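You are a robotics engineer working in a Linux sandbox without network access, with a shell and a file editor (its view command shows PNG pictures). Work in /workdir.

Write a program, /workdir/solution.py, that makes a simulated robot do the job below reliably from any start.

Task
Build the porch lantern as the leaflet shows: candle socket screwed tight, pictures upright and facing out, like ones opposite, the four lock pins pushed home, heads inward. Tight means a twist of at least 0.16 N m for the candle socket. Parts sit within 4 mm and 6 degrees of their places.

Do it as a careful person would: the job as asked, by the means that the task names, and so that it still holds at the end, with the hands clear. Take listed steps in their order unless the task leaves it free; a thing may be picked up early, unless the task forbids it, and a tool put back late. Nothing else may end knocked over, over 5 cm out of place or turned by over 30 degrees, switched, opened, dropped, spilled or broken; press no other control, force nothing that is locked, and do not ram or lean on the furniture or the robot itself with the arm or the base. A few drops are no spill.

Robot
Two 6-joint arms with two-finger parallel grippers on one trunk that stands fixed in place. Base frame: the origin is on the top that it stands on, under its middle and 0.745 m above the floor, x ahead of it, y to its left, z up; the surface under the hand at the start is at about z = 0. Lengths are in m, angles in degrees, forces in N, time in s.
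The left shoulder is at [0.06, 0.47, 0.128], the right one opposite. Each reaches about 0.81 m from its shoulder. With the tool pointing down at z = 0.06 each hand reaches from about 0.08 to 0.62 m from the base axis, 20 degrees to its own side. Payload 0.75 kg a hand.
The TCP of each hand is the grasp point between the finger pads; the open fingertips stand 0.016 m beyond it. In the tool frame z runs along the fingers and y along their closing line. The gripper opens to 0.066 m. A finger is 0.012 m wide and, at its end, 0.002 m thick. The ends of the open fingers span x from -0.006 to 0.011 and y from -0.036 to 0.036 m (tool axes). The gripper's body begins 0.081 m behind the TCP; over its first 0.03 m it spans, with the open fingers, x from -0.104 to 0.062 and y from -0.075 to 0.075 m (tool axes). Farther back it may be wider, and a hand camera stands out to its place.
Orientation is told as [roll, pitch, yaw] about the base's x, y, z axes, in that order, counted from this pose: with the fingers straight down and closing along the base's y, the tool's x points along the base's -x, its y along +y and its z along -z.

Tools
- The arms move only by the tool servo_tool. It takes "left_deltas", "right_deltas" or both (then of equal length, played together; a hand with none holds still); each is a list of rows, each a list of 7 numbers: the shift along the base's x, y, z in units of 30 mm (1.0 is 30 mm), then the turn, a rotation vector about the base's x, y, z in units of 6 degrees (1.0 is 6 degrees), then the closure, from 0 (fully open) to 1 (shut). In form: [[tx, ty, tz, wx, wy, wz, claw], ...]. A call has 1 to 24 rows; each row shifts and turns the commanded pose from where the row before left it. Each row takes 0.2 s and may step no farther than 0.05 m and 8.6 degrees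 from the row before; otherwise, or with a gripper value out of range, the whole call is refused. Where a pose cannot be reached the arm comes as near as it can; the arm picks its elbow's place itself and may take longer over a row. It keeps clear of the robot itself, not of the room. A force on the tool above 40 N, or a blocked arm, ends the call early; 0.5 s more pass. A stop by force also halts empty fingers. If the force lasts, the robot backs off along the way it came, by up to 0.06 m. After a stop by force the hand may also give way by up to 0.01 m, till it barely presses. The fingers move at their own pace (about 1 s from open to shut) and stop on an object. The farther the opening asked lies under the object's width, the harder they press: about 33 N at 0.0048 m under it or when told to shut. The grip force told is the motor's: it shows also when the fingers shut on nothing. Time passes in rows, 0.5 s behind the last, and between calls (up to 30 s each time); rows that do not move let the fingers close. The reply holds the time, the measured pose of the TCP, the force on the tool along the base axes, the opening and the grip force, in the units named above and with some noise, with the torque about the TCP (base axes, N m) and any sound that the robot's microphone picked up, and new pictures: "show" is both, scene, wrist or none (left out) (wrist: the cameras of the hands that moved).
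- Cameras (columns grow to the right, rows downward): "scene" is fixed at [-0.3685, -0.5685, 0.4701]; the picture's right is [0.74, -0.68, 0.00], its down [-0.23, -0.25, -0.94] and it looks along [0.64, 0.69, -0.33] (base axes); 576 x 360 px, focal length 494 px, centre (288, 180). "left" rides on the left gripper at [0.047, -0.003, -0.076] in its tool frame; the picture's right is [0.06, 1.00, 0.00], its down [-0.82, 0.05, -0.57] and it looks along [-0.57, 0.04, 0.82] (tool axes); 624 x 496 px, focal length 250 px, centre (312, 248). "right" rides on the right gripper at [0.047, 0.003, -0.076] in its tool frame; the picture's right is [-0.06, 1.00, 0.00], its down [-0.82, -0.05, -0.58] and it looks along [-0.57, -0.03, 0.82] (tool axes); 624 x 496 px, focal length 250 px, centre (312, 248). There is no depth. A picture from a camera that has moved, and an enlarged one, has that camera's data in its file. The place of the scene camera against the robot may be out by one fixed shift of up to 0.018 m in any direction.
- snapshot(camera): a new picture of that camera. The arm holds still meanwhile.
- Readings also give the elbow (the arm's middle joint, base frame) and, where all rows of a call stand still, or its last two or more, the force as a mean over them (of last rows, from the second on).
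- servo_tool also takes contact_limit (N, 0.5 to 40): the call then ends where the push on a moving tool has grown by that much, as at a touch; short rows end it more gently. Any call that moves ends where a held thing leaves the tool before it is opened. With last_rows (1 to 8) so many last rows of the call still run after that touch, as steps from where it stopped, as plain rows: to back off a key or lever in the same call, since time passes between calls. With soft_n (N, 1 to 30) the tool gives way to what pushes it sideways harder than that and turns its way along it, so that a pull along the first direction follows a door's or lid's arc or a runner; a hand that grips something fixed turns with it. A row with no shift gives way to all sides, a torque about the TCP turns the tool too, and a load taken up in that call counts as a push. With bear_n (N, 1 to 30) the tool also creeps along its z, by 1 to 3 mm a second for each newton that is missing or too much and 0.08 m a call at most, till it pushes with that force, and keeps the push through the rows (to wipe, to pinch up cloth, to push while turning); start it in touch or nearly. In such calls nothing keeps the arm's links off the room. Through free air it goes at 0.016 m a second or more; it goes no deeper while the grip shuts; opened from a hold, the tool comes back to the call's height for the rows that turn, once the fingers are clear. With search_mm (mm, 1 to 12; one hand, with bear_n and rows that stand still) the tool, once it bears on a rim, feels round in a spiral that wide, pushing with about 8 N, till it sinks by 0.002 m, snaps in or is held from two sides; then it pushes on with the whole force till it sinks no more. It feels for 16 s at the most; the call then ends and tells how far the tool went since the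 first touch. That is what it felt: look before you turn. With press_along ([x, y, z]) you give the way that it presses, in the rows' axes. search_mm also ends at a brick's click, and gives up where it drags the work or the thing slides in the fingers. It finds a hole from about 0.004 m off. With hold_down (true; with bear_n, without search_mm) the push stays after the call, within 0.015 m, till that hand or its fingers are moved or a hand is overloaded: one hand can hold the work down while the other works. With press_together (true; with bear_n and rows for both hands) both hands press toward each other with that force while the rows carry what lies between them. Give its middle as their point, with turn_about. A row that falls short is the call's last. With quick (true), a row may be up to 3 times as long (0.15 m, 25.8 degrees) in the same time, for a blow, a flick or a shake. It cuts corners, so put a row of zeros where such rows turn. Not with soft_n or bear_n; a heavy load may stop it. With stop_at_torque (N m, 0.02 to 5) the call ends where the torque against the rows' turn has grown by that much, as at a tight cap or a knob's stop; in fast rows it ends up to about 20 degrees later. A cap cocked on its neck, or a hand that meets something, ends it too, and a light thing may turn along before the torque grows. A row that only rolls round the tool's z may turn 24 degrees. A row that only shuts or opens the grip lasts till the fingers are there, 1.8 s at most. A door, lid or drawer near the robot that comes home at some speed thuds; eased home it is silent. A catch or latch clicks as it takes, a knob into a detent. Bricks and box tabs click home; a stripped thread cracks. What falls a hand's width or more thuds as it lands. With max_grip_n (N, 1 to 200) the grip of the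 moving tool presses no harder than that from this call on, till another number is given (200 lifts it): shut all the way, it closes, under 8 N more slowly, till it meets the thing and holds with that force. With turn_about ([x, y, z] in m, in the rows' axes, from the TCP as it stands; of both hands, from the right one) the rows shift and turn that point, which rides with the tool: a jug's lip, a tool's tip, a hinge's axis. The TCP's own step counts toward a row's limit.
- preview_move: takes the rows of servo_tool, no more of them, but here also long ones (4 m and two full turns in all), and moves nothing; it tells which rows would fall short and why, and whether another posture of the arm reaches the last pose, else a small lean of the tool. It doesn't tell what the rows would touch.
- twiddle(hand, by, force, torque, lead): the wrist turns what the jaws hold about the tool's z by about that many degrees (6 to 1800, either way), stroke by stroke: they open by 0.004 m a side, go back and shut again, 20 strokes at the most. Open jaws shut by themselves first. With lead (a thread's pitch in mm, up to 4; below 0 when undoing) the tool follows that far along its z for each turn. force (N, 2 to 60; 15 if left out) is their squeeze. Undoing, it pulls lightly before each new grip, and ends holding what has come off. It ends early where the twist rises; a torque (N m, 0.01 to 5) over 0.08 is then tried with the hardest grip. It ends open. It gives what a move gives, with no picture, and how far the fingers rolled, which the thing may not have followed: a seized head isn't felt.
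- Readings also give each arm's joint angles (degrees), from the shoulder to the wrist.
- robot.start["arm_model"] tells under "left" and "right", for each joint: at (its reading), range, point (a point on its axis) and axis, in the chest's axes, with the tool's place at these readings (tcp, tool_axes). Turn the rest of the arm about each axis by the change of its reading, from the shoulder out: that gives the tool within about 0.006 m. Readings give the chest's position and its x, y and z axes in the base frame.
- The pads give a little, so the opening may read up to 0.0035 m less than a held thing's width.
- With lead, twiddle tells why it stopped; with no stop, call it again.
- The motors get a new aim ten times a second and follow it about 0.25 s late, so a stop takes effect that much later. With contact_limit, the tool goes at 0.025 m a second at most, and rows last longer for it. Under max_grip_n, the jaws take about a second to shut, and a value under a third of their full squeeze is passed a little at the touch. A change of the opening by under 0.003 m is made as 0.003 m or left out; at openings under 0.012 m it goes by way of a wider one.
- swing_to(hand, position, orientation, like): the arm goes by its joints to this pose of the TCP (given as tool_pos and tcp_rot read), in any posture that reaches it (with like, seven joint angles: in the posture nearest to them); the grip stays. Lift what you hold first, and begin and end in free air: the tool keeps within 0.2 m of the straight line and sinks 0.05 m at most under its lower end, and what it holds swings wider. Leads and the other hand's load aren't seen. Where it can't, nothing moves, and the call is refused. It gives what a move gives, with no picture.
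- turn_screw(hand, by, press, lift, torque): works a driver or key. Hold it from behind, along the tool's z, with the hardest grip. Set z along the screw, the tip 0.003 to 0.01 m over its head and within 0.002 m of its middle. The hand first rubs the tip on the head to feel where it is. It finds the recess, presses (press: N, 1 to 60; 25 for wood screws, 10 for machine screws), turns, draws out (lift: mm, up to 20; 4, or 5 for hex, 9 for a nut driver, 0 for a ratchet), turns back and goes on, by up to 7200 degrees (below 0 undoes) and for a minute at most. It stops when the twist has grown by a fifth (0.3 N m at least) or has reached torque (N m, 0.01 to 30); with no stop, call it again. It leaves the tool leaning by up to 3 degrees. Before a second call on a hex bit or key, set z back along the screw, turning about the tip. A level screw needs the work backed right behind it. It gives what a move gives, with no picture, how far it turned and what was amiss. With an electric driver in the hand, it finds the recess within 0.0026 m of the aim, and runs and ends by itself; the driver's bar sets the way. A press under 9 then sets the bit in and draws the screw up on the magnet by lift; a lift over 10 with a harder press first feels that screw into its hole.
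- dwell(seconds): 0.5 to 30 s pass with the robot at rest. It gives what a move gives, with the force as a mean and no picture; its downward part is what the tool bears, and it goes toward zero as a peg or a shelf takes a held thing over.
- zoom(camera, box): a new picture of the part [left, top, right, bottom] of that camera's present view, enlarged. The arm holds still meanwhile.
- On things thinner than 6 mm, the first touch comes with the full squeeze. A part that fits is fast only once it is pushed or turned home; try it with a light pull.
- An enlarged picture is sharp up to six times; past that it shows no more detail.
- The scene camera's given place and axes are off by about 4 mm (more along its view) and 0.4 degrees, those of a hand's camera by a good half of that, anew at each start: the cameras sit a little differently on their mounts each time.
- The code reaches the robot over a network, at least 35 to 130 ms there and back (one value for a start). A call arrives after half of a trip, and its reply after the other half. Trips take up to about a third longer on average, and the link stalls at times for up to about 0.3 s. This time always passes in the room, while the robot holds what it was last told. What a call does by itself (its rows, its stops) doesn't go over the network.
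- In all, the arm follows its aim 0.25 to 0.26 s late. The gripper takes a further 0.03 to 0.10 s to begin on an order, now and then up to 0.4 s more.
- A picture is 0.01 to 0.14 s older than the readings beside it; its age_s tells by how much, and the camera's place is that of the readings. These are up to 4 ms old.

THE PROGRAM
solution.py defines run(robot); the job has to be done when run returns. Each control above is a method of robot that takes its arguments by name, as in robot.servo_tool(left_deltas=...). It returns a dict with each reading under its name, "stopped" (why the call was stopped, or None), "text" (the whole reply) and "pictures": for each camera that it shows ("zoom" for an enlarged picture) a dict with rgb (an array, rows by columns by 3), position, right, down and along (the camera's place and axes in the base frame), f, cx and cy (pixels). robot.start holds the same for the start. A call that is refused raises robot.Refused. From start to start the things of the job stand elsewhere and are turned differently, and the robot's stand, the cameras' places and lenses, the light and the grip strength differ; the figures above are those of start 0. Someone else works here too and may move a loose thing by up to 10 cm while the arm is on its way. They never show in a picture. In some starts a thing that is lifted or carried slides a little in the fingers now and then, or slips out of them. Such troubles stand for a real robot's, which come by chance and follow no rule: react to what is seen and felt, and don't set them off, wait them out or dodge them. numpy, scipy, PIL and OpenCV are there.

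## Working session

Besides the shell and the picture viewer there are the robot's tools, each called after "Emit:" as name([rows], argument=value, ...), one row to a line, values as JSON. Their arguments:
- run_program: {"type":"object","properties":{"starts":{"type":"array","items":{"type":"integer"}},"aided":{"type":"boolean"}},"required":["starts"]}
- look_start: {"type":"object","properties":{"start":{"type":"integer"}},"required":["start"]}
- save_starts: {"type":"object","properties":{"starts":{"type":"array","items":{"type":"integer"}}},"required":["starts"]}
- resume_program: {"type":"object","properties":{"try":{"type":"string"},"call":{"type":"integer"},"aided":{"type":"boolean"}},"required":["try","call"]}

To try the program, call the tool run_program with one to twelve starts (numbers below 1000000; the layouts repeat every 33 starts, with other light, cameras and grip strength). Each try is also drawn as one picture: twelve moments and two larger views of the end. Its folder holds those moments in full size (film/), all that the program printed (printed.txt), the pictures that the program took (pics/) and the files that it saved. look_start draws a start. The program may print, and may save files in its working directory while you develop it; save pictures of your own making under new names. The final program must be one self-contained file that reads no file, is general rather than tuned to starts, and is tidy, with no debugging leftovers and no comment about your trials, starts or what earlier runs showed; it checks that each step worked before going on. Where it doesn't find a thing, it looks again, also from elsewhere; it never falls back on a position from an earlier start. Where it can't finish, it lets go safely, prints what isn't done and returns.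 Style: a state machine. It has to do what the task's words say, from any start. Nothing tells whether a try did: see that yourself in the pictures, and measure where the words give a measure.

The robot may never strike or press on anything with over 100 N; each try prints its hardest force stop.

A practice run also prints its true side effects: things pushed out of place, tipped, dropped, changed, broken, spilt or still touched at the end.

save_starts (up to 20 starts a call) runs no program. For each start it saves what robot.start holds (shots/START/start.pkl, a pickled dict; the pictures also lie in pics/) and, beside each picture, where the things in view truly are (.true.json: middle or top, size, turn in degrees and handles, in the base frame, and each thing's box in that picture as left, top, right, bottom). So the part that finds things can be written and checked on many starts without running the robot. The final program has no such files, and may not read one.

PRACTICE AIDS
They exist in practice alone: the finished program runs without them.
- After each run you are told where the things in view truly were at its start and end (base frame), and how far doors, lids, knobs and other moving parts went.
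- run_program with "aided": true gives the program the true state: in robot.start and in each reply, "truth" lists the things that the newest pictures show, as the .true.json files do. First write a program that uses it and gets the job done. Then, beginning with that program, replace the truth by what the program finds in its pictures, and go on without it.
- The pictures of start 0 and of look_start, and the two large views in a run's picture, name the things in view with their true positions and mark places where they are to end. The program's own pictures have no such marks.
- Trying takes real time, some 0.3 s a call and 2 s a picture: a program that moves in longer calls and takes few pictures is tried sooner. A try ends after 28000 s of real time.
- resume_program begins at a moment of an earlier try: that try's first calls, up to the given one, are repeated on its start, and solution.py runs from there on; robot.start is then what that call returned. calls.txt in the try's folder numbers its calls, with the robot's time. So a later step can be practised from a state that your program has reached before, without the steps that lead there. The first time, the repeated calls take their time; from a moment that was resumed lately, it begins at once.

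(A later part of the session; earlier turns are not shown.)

Emit:
run_program(starts=[477,487,462,464,469,470,472,478,484,489,490,493])

```text
start 477: the program ran to its end; ended at 2418 s after 1644 calls; force stops 0; side effects: none; picture: runs/043_start477/film.png
truly, at the start (base frame, m): lantern base middle [0.325, 0.034, 0.021], turned 113.0 degrees; battery candle middle [0.504, -0.23, 0.037], turned -14.0 degrees; grooved post middle [0.198, 0.256, 0.105], turned -87.0 degrees; lock pin middle [0.048, 0.164, 0.008], turned -80.0 degrees; grooved post middle [0.263, 0.259, 0.105], turned 3.0 degrees; lock pin middle [0.134, 0.289, 0.008], turned -9.0 degrees; grooved post middle [0.201, 0.191, 0.105], turned -87.0 degrees; lock pin middle [0.175, 0.079, 0.008], turned -85.0 degrees; grooved post middle [0.266, 0.194, 0.105], turned 3.0 degrees; lock pin middle [0.239, 0.39, 0.008], turned -152.0 degrees; maple panel middle [0.253, -0.194, 0.078], turned -82.0 degrees; pine panel middle [0.289, -0.189, 0.078], turned -82.0 degrees; maple panel middle [0.383, -0.176, 0.078], turned -82.0 degrees; pine panel middle [0.333, -0.183, 0.078], turned -82.0 degrees; lantern frame middle [0.481, 0.403, 0.022], turned -24.0 degrees; candle socket middle [0.476, 0.016, 0.015], turned 135.0 degrees
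truly, at the end (base frame, m): lantern base middle [0.325, 0.034, 0.021], turned 113.0 degrees; battery candle middle [0.325, 0.033, 0.087], turned 162.0 degrees; grooved post middle [0.293, -0.045, 0.108], turned 23.0 degrees; lock pin middle [0.403, 0.003, 0.194], turned 113.0 degrees; grooved post middle [0.404, 0.002, 0.108], turned 113.0 degrees; lock pin middle [0.356, 0.113, 0.194], turned -157.0 degrees; grooved post middle [0.356, 0.112, 0.108], turned -157.0 degrees; lock pin middle [0.246, 0.065, 0.194], turned -68.0 degrees; grooved post middle [0.246, 0.065, 0.108], turned -68.0 degrees; lock pin middle [0.294, -0.045, 0.194], turned 23.0 degrees; maple panel middle [0.38, 0.058, 0.104], turned 113.0 degrees; pine panel middle [0.349, -0.022, 0.104], turned 23.0 degrees; maple panel middle [0.27, 0.009, 0.104], turned -67.0 degrees; pine panel middle [0.301, 0.088, 0.104], turned -157.0 degrees; lantern frame middle [0.325, 0.034, 0.196], turned -67.0 degrees; candle socket middle [0.325, 0.034, 0.049], turned 167.0 degrees
study_finds: what seemed to be the pin is none
The lantern is built.

start 487: the program ran to its end; ended at 2509 s after 1621 calls; force stops 0; side effects: none; picture: runs/043_start487/film.png
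truly, at the start (base frame, m): lantern base middle [0.199, 0.129, 0.021], turned 40.0 degrees; battery candle middle [0.159, -0.079, 0.037], turned 178.0 degrees; grooved post middle [0.261, 0.374, 0.105], turned -74.0 degrees; lock pin middle [0.26, 0.508, 0.008], turned 85.0 degrees; grooved post middle [0.324, 0.392, 0.105], turned 16.0 degrees; lock pin middle [0.371, 0.251, 0.008], turned -12.0 degrees; grooved post middle [0.279, 0.312, 0.105], turned -74.0 degrees; lock pin middle [0.063, 0.285, 0.008], turned 7.0 degrees; grooved post middle [0.341, 0.329, 0.105], turned 16.0 degrees; maple panel middle [0.296, -0.158, 0.078], turned -59.0 degrees; pine panel middle [0.328, -0.139, 0.078], turned -59.0 degrees; maple panel middle [0.41, -0.09, 0.078], turned -59.0 degrees; pine panel middle [0.366, -0.117, 0.078], turned -59.0 degrees; lantern frame middle [0.462, 0.542, 0.022], turned 37.0 degrees; candle socket middle [0.503, -0.166, 0.015], turned 180.0 degrees; rim frame middle [0.39, -0.52, 0.013], turned -90.0 degrees
truly, at the end (base frame, m): lantern base middle [0.199, 0.129, 0.021], turned 40.0 degrees; battery candle middle [0.199, 0.128, 0.087], turned -172.0 degrees; grooved post middle [0.191, 0.044, 0.108], turned 40.0 degrees; lock pin middle [0.282, 0.122, 0.194], turned 130.0 degrees; grooved post middle [0.114, 0.137, 0.108], turned -50.0 degrees; lock pin middle [0.191, 0.045, 0.194], turned 40.0 degrees; grooved post middle [0.283, 0.121, 0.108], turned 130.0 degrees; lock pin middle [0.206, 0.213, 0.194], turned -141.0 degrees; grooved post middle [0.207, 0.214, 0.108], turned -140.0 degrees; lock pin middle [0.114, 0.137, 0.194], turned -50.0 degrees; maple panel middle [0.237, 0.082, 0.104], turned 40.0 degrees; pine panel middle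 [0.153, 0.091, 0.104], turned -51.0 degrees; maple panel middle [0.161, 0.176, 0.104], turned -141.0 degrees; pine panel middle [0.245, 0.167, 0.104], turned 129.0 degrees; lantern frame middle [0.198, 0.129, 0.196], turned -140.0 degrees; candle socket middle [0.199, 0.129, 0.049], turned -137.0 degrees
grasp: the fingers did not close on the pin
approach: the pin is not where it was
The lantern is built.

start 462: the program ran to its end; ended at 2527 s after 1641 calls; force stops 0; side effects: none; picture: runs/043_start462/film.png
truly, at the start (base frame, m): lantern base middle [0.323, 0.031, 0.021], turned -172.0 degrees; battery candle middle [0.212, 0.184, 0.037], turned -67.0 degrees; grooved post middle [0.375, 0.288, 0.105], turned -97.0 degrees; lock pin middle [0.148, 0.309, 0.008], turned -122.0 degrees; grooved post middle [0.439, 0.28, 0.105], turned -7.0 degrees; lock pin middle [0.278, 0.213, 0.008], turned -67.0 degrees; grooved post middle [0.367, 0.223, 0.105], turned -97.0 degrees; lock pin middle [0.135, -0.042, 0.008], turned -109.0 degrees; grooved post middle [0.431, 0.215, 0.105], turned -7.0 degrees; lock pin middle [0.498, 0.079, 0.008], turned -117.0 degrees; maple panel middle [0.253, -0.234, 0.078], turned -73.0 degrees; pine panel middle [0.288, -0.223, 0.078], turned -73.0 degrees; maple panel middle [0.379, -0.196, 0.078], turned -73.0 degrees; pine panel middle [0.33, -0.211, 0.078], turned -73.0 degrees; lantern frame middle [0.376, 0.449, 0.022], turned 135.0 degrees; candle socket middle [0.563, -0.222, 0.015], turned 157.0 degrees
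truly, at the end (base frame, m): lantern base middle [0.326, 0.028, 0.021], turned -172.0 degrees; battery candle middle [0.325, 0.028, 0.087], turned -59.0 degrees; grooved post middle [0.377, 0.096, 0.108], turned -172.0 degrees; lock pin middle [0.376, 0.096, 0.194], turned -172.0 degrees; grooved post middle [0.274, -0.04, 0.108], turned 8.0 degrees; lock pin middle [0.258, 0.079, 0.194], turned -82.0 degrees; grooved post middle [0.393, -0.023, 0.108], turned 98.0 degrees; lock pin middle [0.275, -0.039, 0.194], turned 8.0 degrees; grooved post middle [0.258, 0.079, 0.108], turned -82.0 degrees; lock pin middle [0.393, -0.023, 0.194], turned 98.0 degrees; maple panel middle [0.385, 0.036, 0.104], turned 98.0 degrees; pine panel middle [0.333, -0.031, 0.104], turned 8.0 degrees; maple panel middle [0.266, 0.019, 0.104], turned -82.0 degrees; pine panel middle [0.317, 0.088, 0.104], turned -172.0 degrees; lantern frame middle [0.325, 0.028, 0.196], turned 98.0 degrees; post holder middle [0.401, 0.252, 0.016], turned -97.0 degrees
study_finds: what seemed to be the pin is none
The lantern is built.

start 464: the program ran to its end; ended at 2921 s after 1821 calls; force stops 0; side effects: none; picture: runs/043_start464/film.png
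truly, at the start (base frame, m): lantern base middle [0.434, 0.019, 0.021], turned -98.0 degrees; battery candle middle [0.535, -0.224, 0.037], turned 20.0 degrees; grooved post middle [0.385, 0.298, 0.105], turned -98.0 degrees; lock pin middle [0.203, 0.435, 0.008], turned -24.0 degrees; grooved post middle [0.45, 0.289, 0.105], turned -8.0 degrees; lock pin middle [0.5, 0.15, 0.008], turned -167.0 degrees; grooved post middle [0.376, 0.234, 0.105], turned -98.0 degrees; lock pin middle [0.235, 0.032, 0.008], turned -23.0 degrees; grooved post middle [0.44, 0.224, 0.105], turned -8.0 degrees; lock pin middle [0.12, -0.023, 0.008], turned -45.0 degrees; maple panel middle [0.312, -0.184, 0.078], turned -83.0 degrees; pine panel middle [0.348, -0.179, 0.078], turned -83.0 degrees; maple panel middle [0.443, -0.167, 0.078], turned -83.0 degrees; pine panel middle [0.392, -0.173, 0.078], turned -83.0 degrees; lantern frame middle [0.341, 0.436, 0.022], turned 11.0 degrees; candle socket middle [0.277, 0.156, 0.015], turned -42.0 degrees
truly, at the end (base frame, m): lantern base middle [0.379, 0.032, 0.021], turned -99.0 degrees; battery candle middle [0.379, 0.033, 0.087], turned -46.0 degrees; grooved post middle [0.447, 0.083, 0.108], turned 171.0 degrees; lock pin middle [0.445, 0.083, 0.194], turned 171.0 degrees; grooved post middle [0.429, -0.036, 0.108], turned 81.0 degrees; lock pin middle [0.328, 0.101, 0.194], turned -99.0 degrees; grooved post middle [0.31, -0.018, 0.108], turned -9.0 degrees; lock pin middle [0.311, -0.018, 0.194], turned -8.0 degrees; grooved post middle [0.328, 0.101, 0.108], turned -98.0 degrees; lock pin middle [0.429, -0.034, 0.194], turned 83.0 degrees; maple panel middle [0.437, 0.024, 0.104], turned 82.0 degrees; pine panel middle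 [0.37, -0.026, 0.104], turned -9.0 degrees; maple panel middle [0.319, 0.042, 0.104], turned -99.0 degrees; pine panel middle [0.388, 0.092, 0.104], turned 171.0 degrees; lantern frame middle [0.378, 0.033, 0.196], turned 81.0 degrees; candle socket middle [0.379, 0.032, 0.049], turned 80.0 degrees
approach: the panel is not where it was
approach: the pin is not where it was
approach: the pin is not where it was
verify: the pin is not in its seat
The lantern is built.

start 469: the program ran to its end; ended at 2591 s after 1700 calls; force stops 0; side effects: none; picture: runs/043_start469/film.png
truly, at the start (base frame, m): lantern base middle [0.393, 0.055, 0.021], turned -100.0 degrees; battery candle middle [0.243, -0.295, 0.037], turned -125.0 degrees; grooved post middle [0.319, 0.26, 0.105], turned -85.0 degrees; lock pin middle [0.242, 0.521, 0.008], turned 160.0 degrees; grooved post middle [0.384, 0.266, 0.105], turned 5.0 degrees; lock pin middle [0.495, 0.233, 0.008], turned 63.0 degrees; grooved post middle [0.325, 0.196, 0.105], turned -85.0 degrees; lock pin middle [0.195, 0.423, 0.008], turned -13.0 degrees; grooved post middle [0.39, 0.201, 0.105], turned 5.0 degrees; lock pin middle [0.24, 0.091, 0.008], turned -78.0 degrees; maple panel middle [0.196, -0.189, 0.078], turned -79.0 degrees; pine panel middle [0.232, -0.182, 0.078], turned -79.0 degrees; maple panel middle [0.325, -0.163, 0.078], turned -79.0 degrees; pine panel middle [0.275, -0.173, 0.078], turned -79.0 degrees; lantern frame middle [0.448, 0.447, 0.022], turned -86.0 degrees; candle socket middle [0.425, -0.081, 0.015], turned 86.0 degrees
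truly, at the end (base frame, m): lantern base middle [0.357, 0.056, 0.021], turned -99.0 degrees; battery candle middle [0.357, 0.057, 0.087], turned 135.0 degrees; grooved post middle [0.288, 0.007, 0.108], turned -9.0 degrees; lock pin middle [0.425, 0.106, 0.194], turned 171.0 degrees; grooved post middle [0.406, -0.013, 0.108], turned 81.0 degrees; lock pin middle [0.289, 0.007, 0.194], turned -8.0 degrees; grooved post middle [0.426, 0.105, 0.108], turned 171.0 degrees; lock pin middle [0.407, -0.012, 0.194], turned 81.0 degrees; grooved post middle [0.308, 0.125, 0.108], turned -100.0 degrees; lock pin middle [0.308, 0.125, 0.194], turned -100.0 degrees; maple panel middle [0.416, 0.046, 0.104], turned 81.0 degrees; pine panel middle [0.347, -0.004, 0.104], turned -10.0 degrees; maple panel middle [0.297, 0.065, 0.104], turned -99.0 degrees; pine panel middle [0.367, 0.115, 0.104], turned 171.0 degrees; lantern frame middle [0.357, 0.056, 0.196], turned -99.0 degrees; candle socket middle [0.357, 0.056, 0.049], turned 177.0 degrees
verify: the pin stands 11 mm out
The lantern is built.

start 470: the program ran to its end; ended at 2544 s after 1673 calls; force stops 0; side effects: none; picture: runs/043_start470/film.png
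truly, at the start (base frame, m): lantern base middle [0.334, 0.083, 0.021], turned 88.0 degrees; battery candle middle [0.473, 0.012, 0.037], turned -44.0 degrees; grooved post middle [0.313, 0.295, 0.105], turned -101.0 degrees; lock pin middle [0.257, 0.401, 0.008], turned -10.0 degrees; grooved post middle [0.377, 0.283, 0.105], turned -11.0 degrees; lock pin middle [0.448, 0.273, 0.008], turned -48.0 degrees; grooved post middle [0.301, 0.231, 0.105], turned -101.0 degrees; lock pin middle [0.169, 0.337, 0.008], turned 64.0 degrees; grooved post middle [0.365, 0.219, 0.105], turned -11.0 degrees; lock pin middle [0.192, -0.05, 0.008], turned 42.0 degrees; maple panel middle [0.311, -0.18, 0.078], turned -120.0 degrees; pine panel middle [0.343, -0.198, 0.078], turned -120.0 degrees; maple panel middle [0.425, -0.246, 0.078], turned -120.0 degrees; pine panel middle [0.381, -0.22, 0.078], turned -120.0 degrees; lantern frame middle [0.422, 0.496, 0.022], turned 108.0 degrees; candle socket middle [0.152, 0.043, 0.015], turned 4.0 degrees
truly, at the end (base frame, m): lantern base middle [0.333, 0.084, 0.021], turned 88.0 degrees; battery candle middle [0.333, 0.083, 0.087], turned -50.0 degrees; grooved post middle [0.391, 0.022, 0.108], turned 88.0 degrees; lock pin middle [0.39, 0.022, 0.194], turned 89.0 degrees; grooved post middle [0.394, 0.142, 0.108], turned 178.0 degrees; lock pin middle [0.271, 0.026, 0.194], turned -1.0 degrees; grooved post middle [0.27, 0.026, 0.108], turned -2.0 degrees; lock pin middle [0.275, 0.146, 0.194], turned -92.0 degrees; grooved post middle [0.274, 0.146, 0.108], turned -92.0 degrees; lock pin middle [0.393, 0.142, 0.194], turned 178.0 degrees; pine panel middle [0.33, 0.023, 0.104], turned -2.0 degrees; maple panel middle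 [0.392, 0.081, 0.104], turned 88.0 degrees; pine panel middle [0.334, 0.144, 0.104], turned 178.0 degrees; lantern frame middle [0.332, 0.084, 0.196], turned 88.0 degrees; candle socket middle [0.333, 0.084, 0.049], turned -142.0 degrees; post holder middle [0.336, 0.257, 0.016], turned -102.0 degrees
insert: the candle did not go in
The lantern is built.

start 472: the program ran to its end; ended at 2563 s after 1691 calls; force stops 0; side effects: none; picture: runs/043_start472/film.png
truly, at the start (base frame, m): lantern base middle [0.33, 0.089, 0.021], turned 175.0 degrees; grooved post middle [0.217, 0.304, 0.105], turned -74.0 degrees; grooved post middle [0.28, 0.321, 0.105], turned 16.0 degrees; grooved post middle [0.235, 0.241, 0.105], turned -74.0 degrees; lock pin middle [0.38, 0.233, 0.008], turned -34.0 degrees; lock pin middle [0.113, 0.184, 0.008], turned -9.0 degrees; maple panel middle [0.314, -0.204, 0.078], turned -109.0 degrees; pine panel middle [0.349, -0.216, 0.078], turned -109.0 degrees; maple panel middle [0.439, -0.247, 0.078], turned -109.0 degrees; pine panel middle [0.391, -0.23, 0.078], turned -109.0 degrees; lantern frame middle [0.291, 0.454, 0.022], turned 175.0 degrees; candle socket middle [0.437, -0.084, 0.015], turned 5.0 degrees; post holder middle [0.257, 0.281, 0.016], turned -74.0 degrees; panel holder middle [0.373, -0.224, 0.013], turned -109.0 degrees; leaflet middle [0.624, 0.075, 0.133], turned -90.0 degrees; chute fork middle [0.338, 0.633, 0.02], turned -92.0 degrees
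truly, at the end (base frame, m): lantern base middle [0.33, 0.089, 0.021], turned 175.0 degrees; battery candle middle [0.331, 0.089, 0.087], turned -16.0 degrees; grooved post middle [0.265, 0.034, 0.108], turned -5.0 degrees; lock pin middle [0.394, 0.144, 0.194], turned 176.0 degrees; grooved post middle [0.385, 0.024, 0.108], turned 85.0 degrees; lock pin middle [0.266, 0.034, 0.194], turned -4.0 degrees; grooved post middle [0.395, 0.144, 0.108], turned 175.0 degrees; lock pin middle [0.275, 0.154, 0.194], turned -95.0 degrees; grooved post middle [0.275, 0.154, 0.108], turned -95.0 degrees; lock pin middle [0.385, 0.024, 0.194], turned 85.0 degrees; maple panel middle [0.271, 0.094, 0.104], turned -95.0 degrees; pine panel middle [0.325, 0.029, 0.104], turned -5.0 degrees; maple panel middle [0.39, 0.084, 0.104], turned 85.0 degrees; pine panel middle [0.334, 0.148, 0.104], turned 175.0 degrees; lantern frame middle [0.33, 0.089, 0.196], turned -95.0 degrees; candle socket middle [0.33, 0.089, 0.049], turned 102.0 degrees
The lantern is built.

start 478: the program ran to its end; ended at 2597 s after 1700 calls; force stops 0; side effects: none; picture: runs/043_start478/film.png
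truly, at the start (base frame, m): lantern base middle [0.378, -0.009, 0.021], turned -29.0 degrees; battery candle middle [0.181, -0.129, 0.037], turned 108.0 degrees; grooved post middle [0.422, 0.245, 0.105], turned -103.0 degrees; lock pin middle [0.14, 0.356, 0.008], turned -31.0 degrees; grooved post middle [0.485, 0.23, 0.105], turned -13.0 degrees; lock pin middle [0.213, 0.254, 0.008], turned -170.0 degrees; grooved post middle [0.407, 0.182, 0.105], turned -103.0 degrees; lock pin middle [0.224, 0.121, 0.008], turned -39.0 degrees; grooved post middle [0.47, 0.167, 0.105], turned -13.0 degrees; lock pin middle [0.215, -0.043, 0.008], turned -36.0 degrees; maple panel middle [0.378, -0.2, 0.078], turned -113.0 degrees; pine panel middle [0.412, -0.214, 0.078], turned -113.0 degrees; maple panel middle [0.5, -0.251, 0.078], turned -113.0 degrees; pine panel middle [0.452, -0.231, 0.078], turned -113.0 degrees; lantern frame middle [0.397, 0.397, 0.022], turned 130.0 degrees; candle socket middle [0.136, -0.025, 0.015], turned -144.0 degrees
truly, at the end (base frame, m): lantern base middle [0.34, 0.029, 0.021], turned -29.0 degrees; battery candle middle [0.34, 0.028, 0.087], turned 111.0 degrees; grooved post middle [0.421, 0.053, 0.108], turned 151.0 degrees; lock pin middle [0.363, -0.052, 0.194], turned 62.0 degrees; grooved post middle [0.363, -0.053, 0.108], turned 61.0 degrees; lock pin middle [0.42, 0.053, 0.194], turned 151.0 degrees; grooved post middle [0.258, 0.005, 0.108], turned -29.0 degrees; lock pin middle [0.316, 0.11, 0.194], turned -119.0 degrees; grooved post middle [0.316, 0.111, 0.108], turned -119.0 degrees; lock pin middle [0.258, 0.005, 0.194], turned -29.0 degrees; maple panel middle [0.312, -0.024, 0.104], turned -29.0 degrees;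 pine panel middle [0.287, 0.058, 0.104], turned -119.0 degrees; maple panel middle [0.368, 0.082, 0.104], turned 151.0 degrees; pine panel middle [0.393, -0.001, 0.104], turned 61.0 degrees; lantern frame middle [0.339, 0.029, 0.196], turned 151.0 degrees; candle socket middle [0.34, 0.029, 0.049], turned -69.0 degrees
carry: the frame slipped out of the left hand
The lantern is built.

start 484: the program ran to its end; ended at 2895 s after 1869 calls; force stops 0; side effects: none; picture: runs/043_start484/film.png
truly, at the start (base frame, m): lantern base middle [0.344, 0.073, 0.021], turned 80.0 degrees; battery candle middle [0.119, 0.159, 0.037], turned 66.0 degrees; grooved post middle [0.218, 0.275, 0.105], turned -77.0 degrees; lock pin middle [0.065, 0.348, 0.008], turned -43.0 degrees; grooved post middle [0.281, 0.29, 0.105], turned 13.0 degrees; lock pin middle [0.206, 0.465, 0.008], turned -72.0 degrees; grooved post middle [0.232, 0.212, 0.105], turned -77.0 degrees; lock pin middle [0.181, 0.104, 0.008], turned 163.0 degrees; grooved post middle [0.296, 0.227, 0.105], turned 13.0 degrees; lock pin middle [0.565, 0.259, 0.008], turned 143.0 degrees; maple panel middle [0.329, -0.105, 0.078], turned -103.0 degrees; pine panel middle [0.365, -0.113, 0.078], turned -103.0 degrees; maple panel middle [0.458, -0.133, 0.078], turned -103.0 degrees; pine panel middle [0.408, -0.122, 0.078], turned -103.0 degrees; lantern frame middle [0.357, 0.435, 0.022], turned -71.0 degrees; candle socket middle [0.214, -0.077, 0.015], turned 57.0 degrees
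truly, at the end (base frame, m): lantern base middle [0.345, 0.072, 0.021], turned 80.0 degrees; battery candle middle [0.345, 0.072, 0.087], turned 87.0 degrees; grooved post middle [0.415, 0.121, 0.108], turned 170.0 degrees; lock pin middle [0.297, 0.142, 0.194], turned -100.0 degrees; grooved post middle [0.393, 0.003, 0.108], turned 80.0 degrees; lock pin middle [0.276, 0.024, 0.194], turned -10.0 degrees; grooved post middle [0.275, 0.024, 0.108], turned -10.0 degrees; lock pin middle [0.394, 0.005, 0.194], turned 80.0 degrees; grooved post middle [0.297, 0.142, 0.108], turned -100.0 degrees; lock pin middle [0.414, 0.121, 0.194], turned 169.0 degrees; maple panel middle [0.404, 0.062, 0.104], turned 80.0 degrees; pine panel middle [0.356, 0.131, 0.104], turned 170.0 degrees; maple panel middle [0.285, 0.083, 0.104], turned -100.0 degrees; pine panel middle [0.334, 0.013, 0.104], turned -10.0 degrees; lantern frame middle [0.345, 0.073, 0.196], turned 80.0 degrees; candle socket middle [0.345, 0.072, 0.049], turned 157.0 degrees
survey: the panel was not found
insert: the socket did not go in
verify: the pin is not in its seat
verify: the pin stands 2 mm out
The lantern is built.

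start 489: the program ran to its end; ended at 2773 s after 1744 calls; force stops 0; side effects: none; picture: runs/043_start489/film.png
truly, at the start (base frame, m): lantern base middle [0.315, 0.154, 0.021], turned -13.0 degrees; battery candle middle [0.239, -0.051, 0.037], turned 76.0 degrees; grooved post middle [0.383, 0.385, 0.105], turned -87.0 degrees; lock pin middle [0.237, 0.396, 0.008], turned 117.0 degrees; grooved post middle [0.448, 0.389, 0.105], turned 3.0 degrees; grooved post middle [0.387, 0.321, 0.105], turned -87.0 degrees; lock pin middle [0.181, 0.555, 0.008], turned -144.0 degrees; grooved post middle [0.452, 0.324, 0.105], turned 3.0 degrees; lock pin middle [0.537, 0.148, 0.008], turned -22.0 degrees; maple panel middle [0.395, -0.073, 0.078], turned -92.0 degrees; pine panel middle [0.431, -0.074, 0.078], turned -92.0 degrees; maple panel middle [0.526, -0.078, 0.078], turned -92.0 degrees; pine panel middle [0.475, -0.076, 0.078], turned -92.0 degrees; lantern frame middle [0.491, 0.535, 0.022], turned -178.0 degrees; candle socket middle [0.157, 0.091, 0.015], turned -108.0 degrees; panel holder middle [0.457, -0.075, 0.013], turned -92.0 degrees
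truly, at the end (base frame, m): lantern base middle [0.314, 0.154, 0.021], turned -13.0 degrees; battery candle middle [0.315, 0.154, 0.087], turned 178.0 degrees; grooved post middle [0.359, 0.082, 0.108], turned 76.0 degrees; lock pin middle [0.359, 0.084, 0.194], turned 77.0 degrees; grooved post middle [0.242, 0.11, 0.108], turned -14.0 degrees; lock pin middle [0.386, 0.199, 0.194], turned 167.0 degrees; grooved post middle [0.387, 0.199, 0.108], turned 167.0 degrees; lock pin middle [0.242, 0.11, 0.194], turned -13.0 degrees; grooved post middle [0.27, 0.227, 0.108], turned -104.0 degrees; lock pin middle [0.27, 0.227, 0.194], turned -104.0 degrees; maple panel middle [0.328, 0.213, 0.104], turned 166.0 degrees; pine panel middle [0.256, 0.168, 0.104], turned -104.0 degrees; maple panel middle [0.3, 0.096, 0.104], turned -14.0 degrees; pine panel middle [0.372, 0.14, 0.104], turned 76.0 degrees; lantern frame middle [0.314, 0.155, 0.196], turned -13.0 degrees; candle socket middle [0.314, 0.154, 0.049], turned -146.0 degrees
verify: the pin is not in its seat
The lantern is built.

start 490: the program ran to its end; ended at 2451 s after 1695 calls; force stops 0; side effects: none; picture: runs/043_start490/film.png
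truly, at the start (base frame, m): lantern base middle [0.327, 0.078, 0.021], turned 0.0 degrees; battery candle middle [0.354, -0.041, 0.037], turned 170.0 degrees; grooved post middle [0.402, 0.275, 0.105], turned -96.0 degrees; lock pin middle [0.287, 0.233, 0.008], turned -18.0 degrees; grooved post middle [0.466, 0.269, 0.105], turned -6.0 degrees; lock pin middle [0.182, 0.472, 0.008], turned 8.0 degrees; grooved post middle [0.395, 0.211, 0.105], turned -96.0 degrees; lock pin middle [0.231, 0.341, 0.008], turned 114.0 degrees; grooved post middle [0.46, 0.204, 0.105], turned -6.0 degrees; lock pin middle [0.242, 0.19, 0.008], turned -166.0 degrees; maple panel middle [0.267, -0.256, 0.078], turned -81.0 degrees; pine panel middle [0.303, -0.25, 0.078], turned -81.0 degrees; maple panel middle [0.397, -0.236, 0.078], turned -81.0 degrees; pine panel middle [0.347, -0.244, 0.078], turned -81.0 degrees; lantern frame middle [0.371, 0.393, 0.022], turned -90.0 degrees; candle socket middle [0.572, -0.171, 0.015], turned -174.0 degrees
truly, at the end (base frame, m): lantern base middle [0.327, 0.077, 0.021], turned 0.0 degrees; battery candle middle [0.327, 0.077, 0.087], turned 18.0 degrees; grooved post middle [0.387, 0.017, 0.108], turned 90.0 degrees; lock pin middle [0.387, 0.018, 0.194], turned 90.0 degrees; grooved post middle [0.387, 0.138, 0.108], turned -180.0 degrees; lock pin middle [0.267, 0.137, 0.194], turned -90.0 degrees; grooved post middle [0.267, 0.017, 0.108], turned 0.0 degrees; lock pin middle [0.267, 0.017, 0.194], turned 1.0 degrees; grooved post middle [0.267, 0.138, 0.108], turned -90.0 degrees; lock pin middle [0.385, 0.138, 0.194], turned -179.0 degrees; maple panel middle [0.387, 0.078, 0.104], turned 90.0 degrees; pine panel middle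 [0.326, 0.137, 0.104], turned -180.0 degrees; maple panel middle [0.266, 0.077, 0.104], turned -90.0 degrees; pine panel middle [0.326, 0.017, 0.104], turned 0.0 degrees; lantern frame middle [0.326, 0.078, 0.196], turned -90.0 degrees; candle socket middle [0.327, 0.077, 0.049], turned -161.0 degrees
approach: the socket is not where it was
insert: the socket did not go in
verify: the pin is not in its seat
The lantern is built.

start 493: the program ran to its end; ended at 2489 s after 1639 calls; force stops 0; side effects: none; picture: runs/043_start493/film.png
truly, at the start (base frame, m): lantern base middle [0.382, 0.018, 0.021], turned 25.0 degrees; battery candle middle [0.305, -0.307, 0.037], turned -101.0 degrees; grooved post middle [0.294, 0.326, 0.105], turned -117.0 degrees; lock pin middle [0.17, 0.14, 0.008], turned 166.0 degrees; grooved post middle [0.352, 0.297, 0.105], turned -27.0 degrees; lock pin middle [0.012, 0.326, 0.008], turned -99.0 degrees; grooved post middle [0.265, 0.268, 0.105], turned -117.0 degrees; lock pin middle [0.24, 0.162, 0.008], turned -18.0 degrees; grooved post middle [0.323, 0.239, 0.105], turned -27.0 degrees; maple panel middle [0.321, -0.178, 0.078], turned -95.0 degrees; pine panel middle [0.357, -0.182, 0.078], turned -95.0 degrees; maple panel middle [0.452, -0.191, 0.078], turned -95.0 degrees; pine panel middle [0.401, -0.186, 0.078], turned -95.0 degrees; lantern frame middle [0.373, 0.481, 0.022], turned 138.0 degrees; candle socket middle [0.208, -0.055, 0.015], turned 7.0 degrees; panel holder middle [0.383, -0.184, 0.013], turned -95.0 degrees
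truly, at the end (base frame, m): lantern base middle [0.342, 0.066, 0.021], turned 26.0 degrees; battery candle middle [0.342, 0.067, 0.087], turned -46.0 degrees; grooved post middle [0.422, 0.038, 0.108], turned 116.0 degrees; lock pin middle [0.421, 0.039, 0.194], turned 117.0 degrees; grooved post middle [0.313, -0.014, 0.108], turned 25.0 degrees; lock pin middle [0.369, 0.146, 0.194], turned -156.0 degrees; grooved post middle [0.37, 0.146, 0.108], turned -154.0 degrees; lock pin middle [0.261, 0.095, 0.194], turned -65.0 degrees; grooved post middle [0.262, 0.095, 0.108], turned -65.0 degrees; lock pin middle [0.313, -0.013, 0.194], turned 26.0 degrees; maple panel middle [0.367, 0.013, 0.104], turned 26.0 degrees; pine panel middle [0.287, 0.04, 0.104], turned -64.0 degrees; maple panel middle [0.316, 0.121, 0.104], turned -154.0 degrees; pine panel middle [0.396, 0.092, 0.104], turned 116.0 degrees; lantern frame middle [0.341, 0.067, 0.196], turned 26.0 degrees; candle socket middle [0.342, 0.066, 0.049], turned 20.0 degrees
The lantern is built.
```

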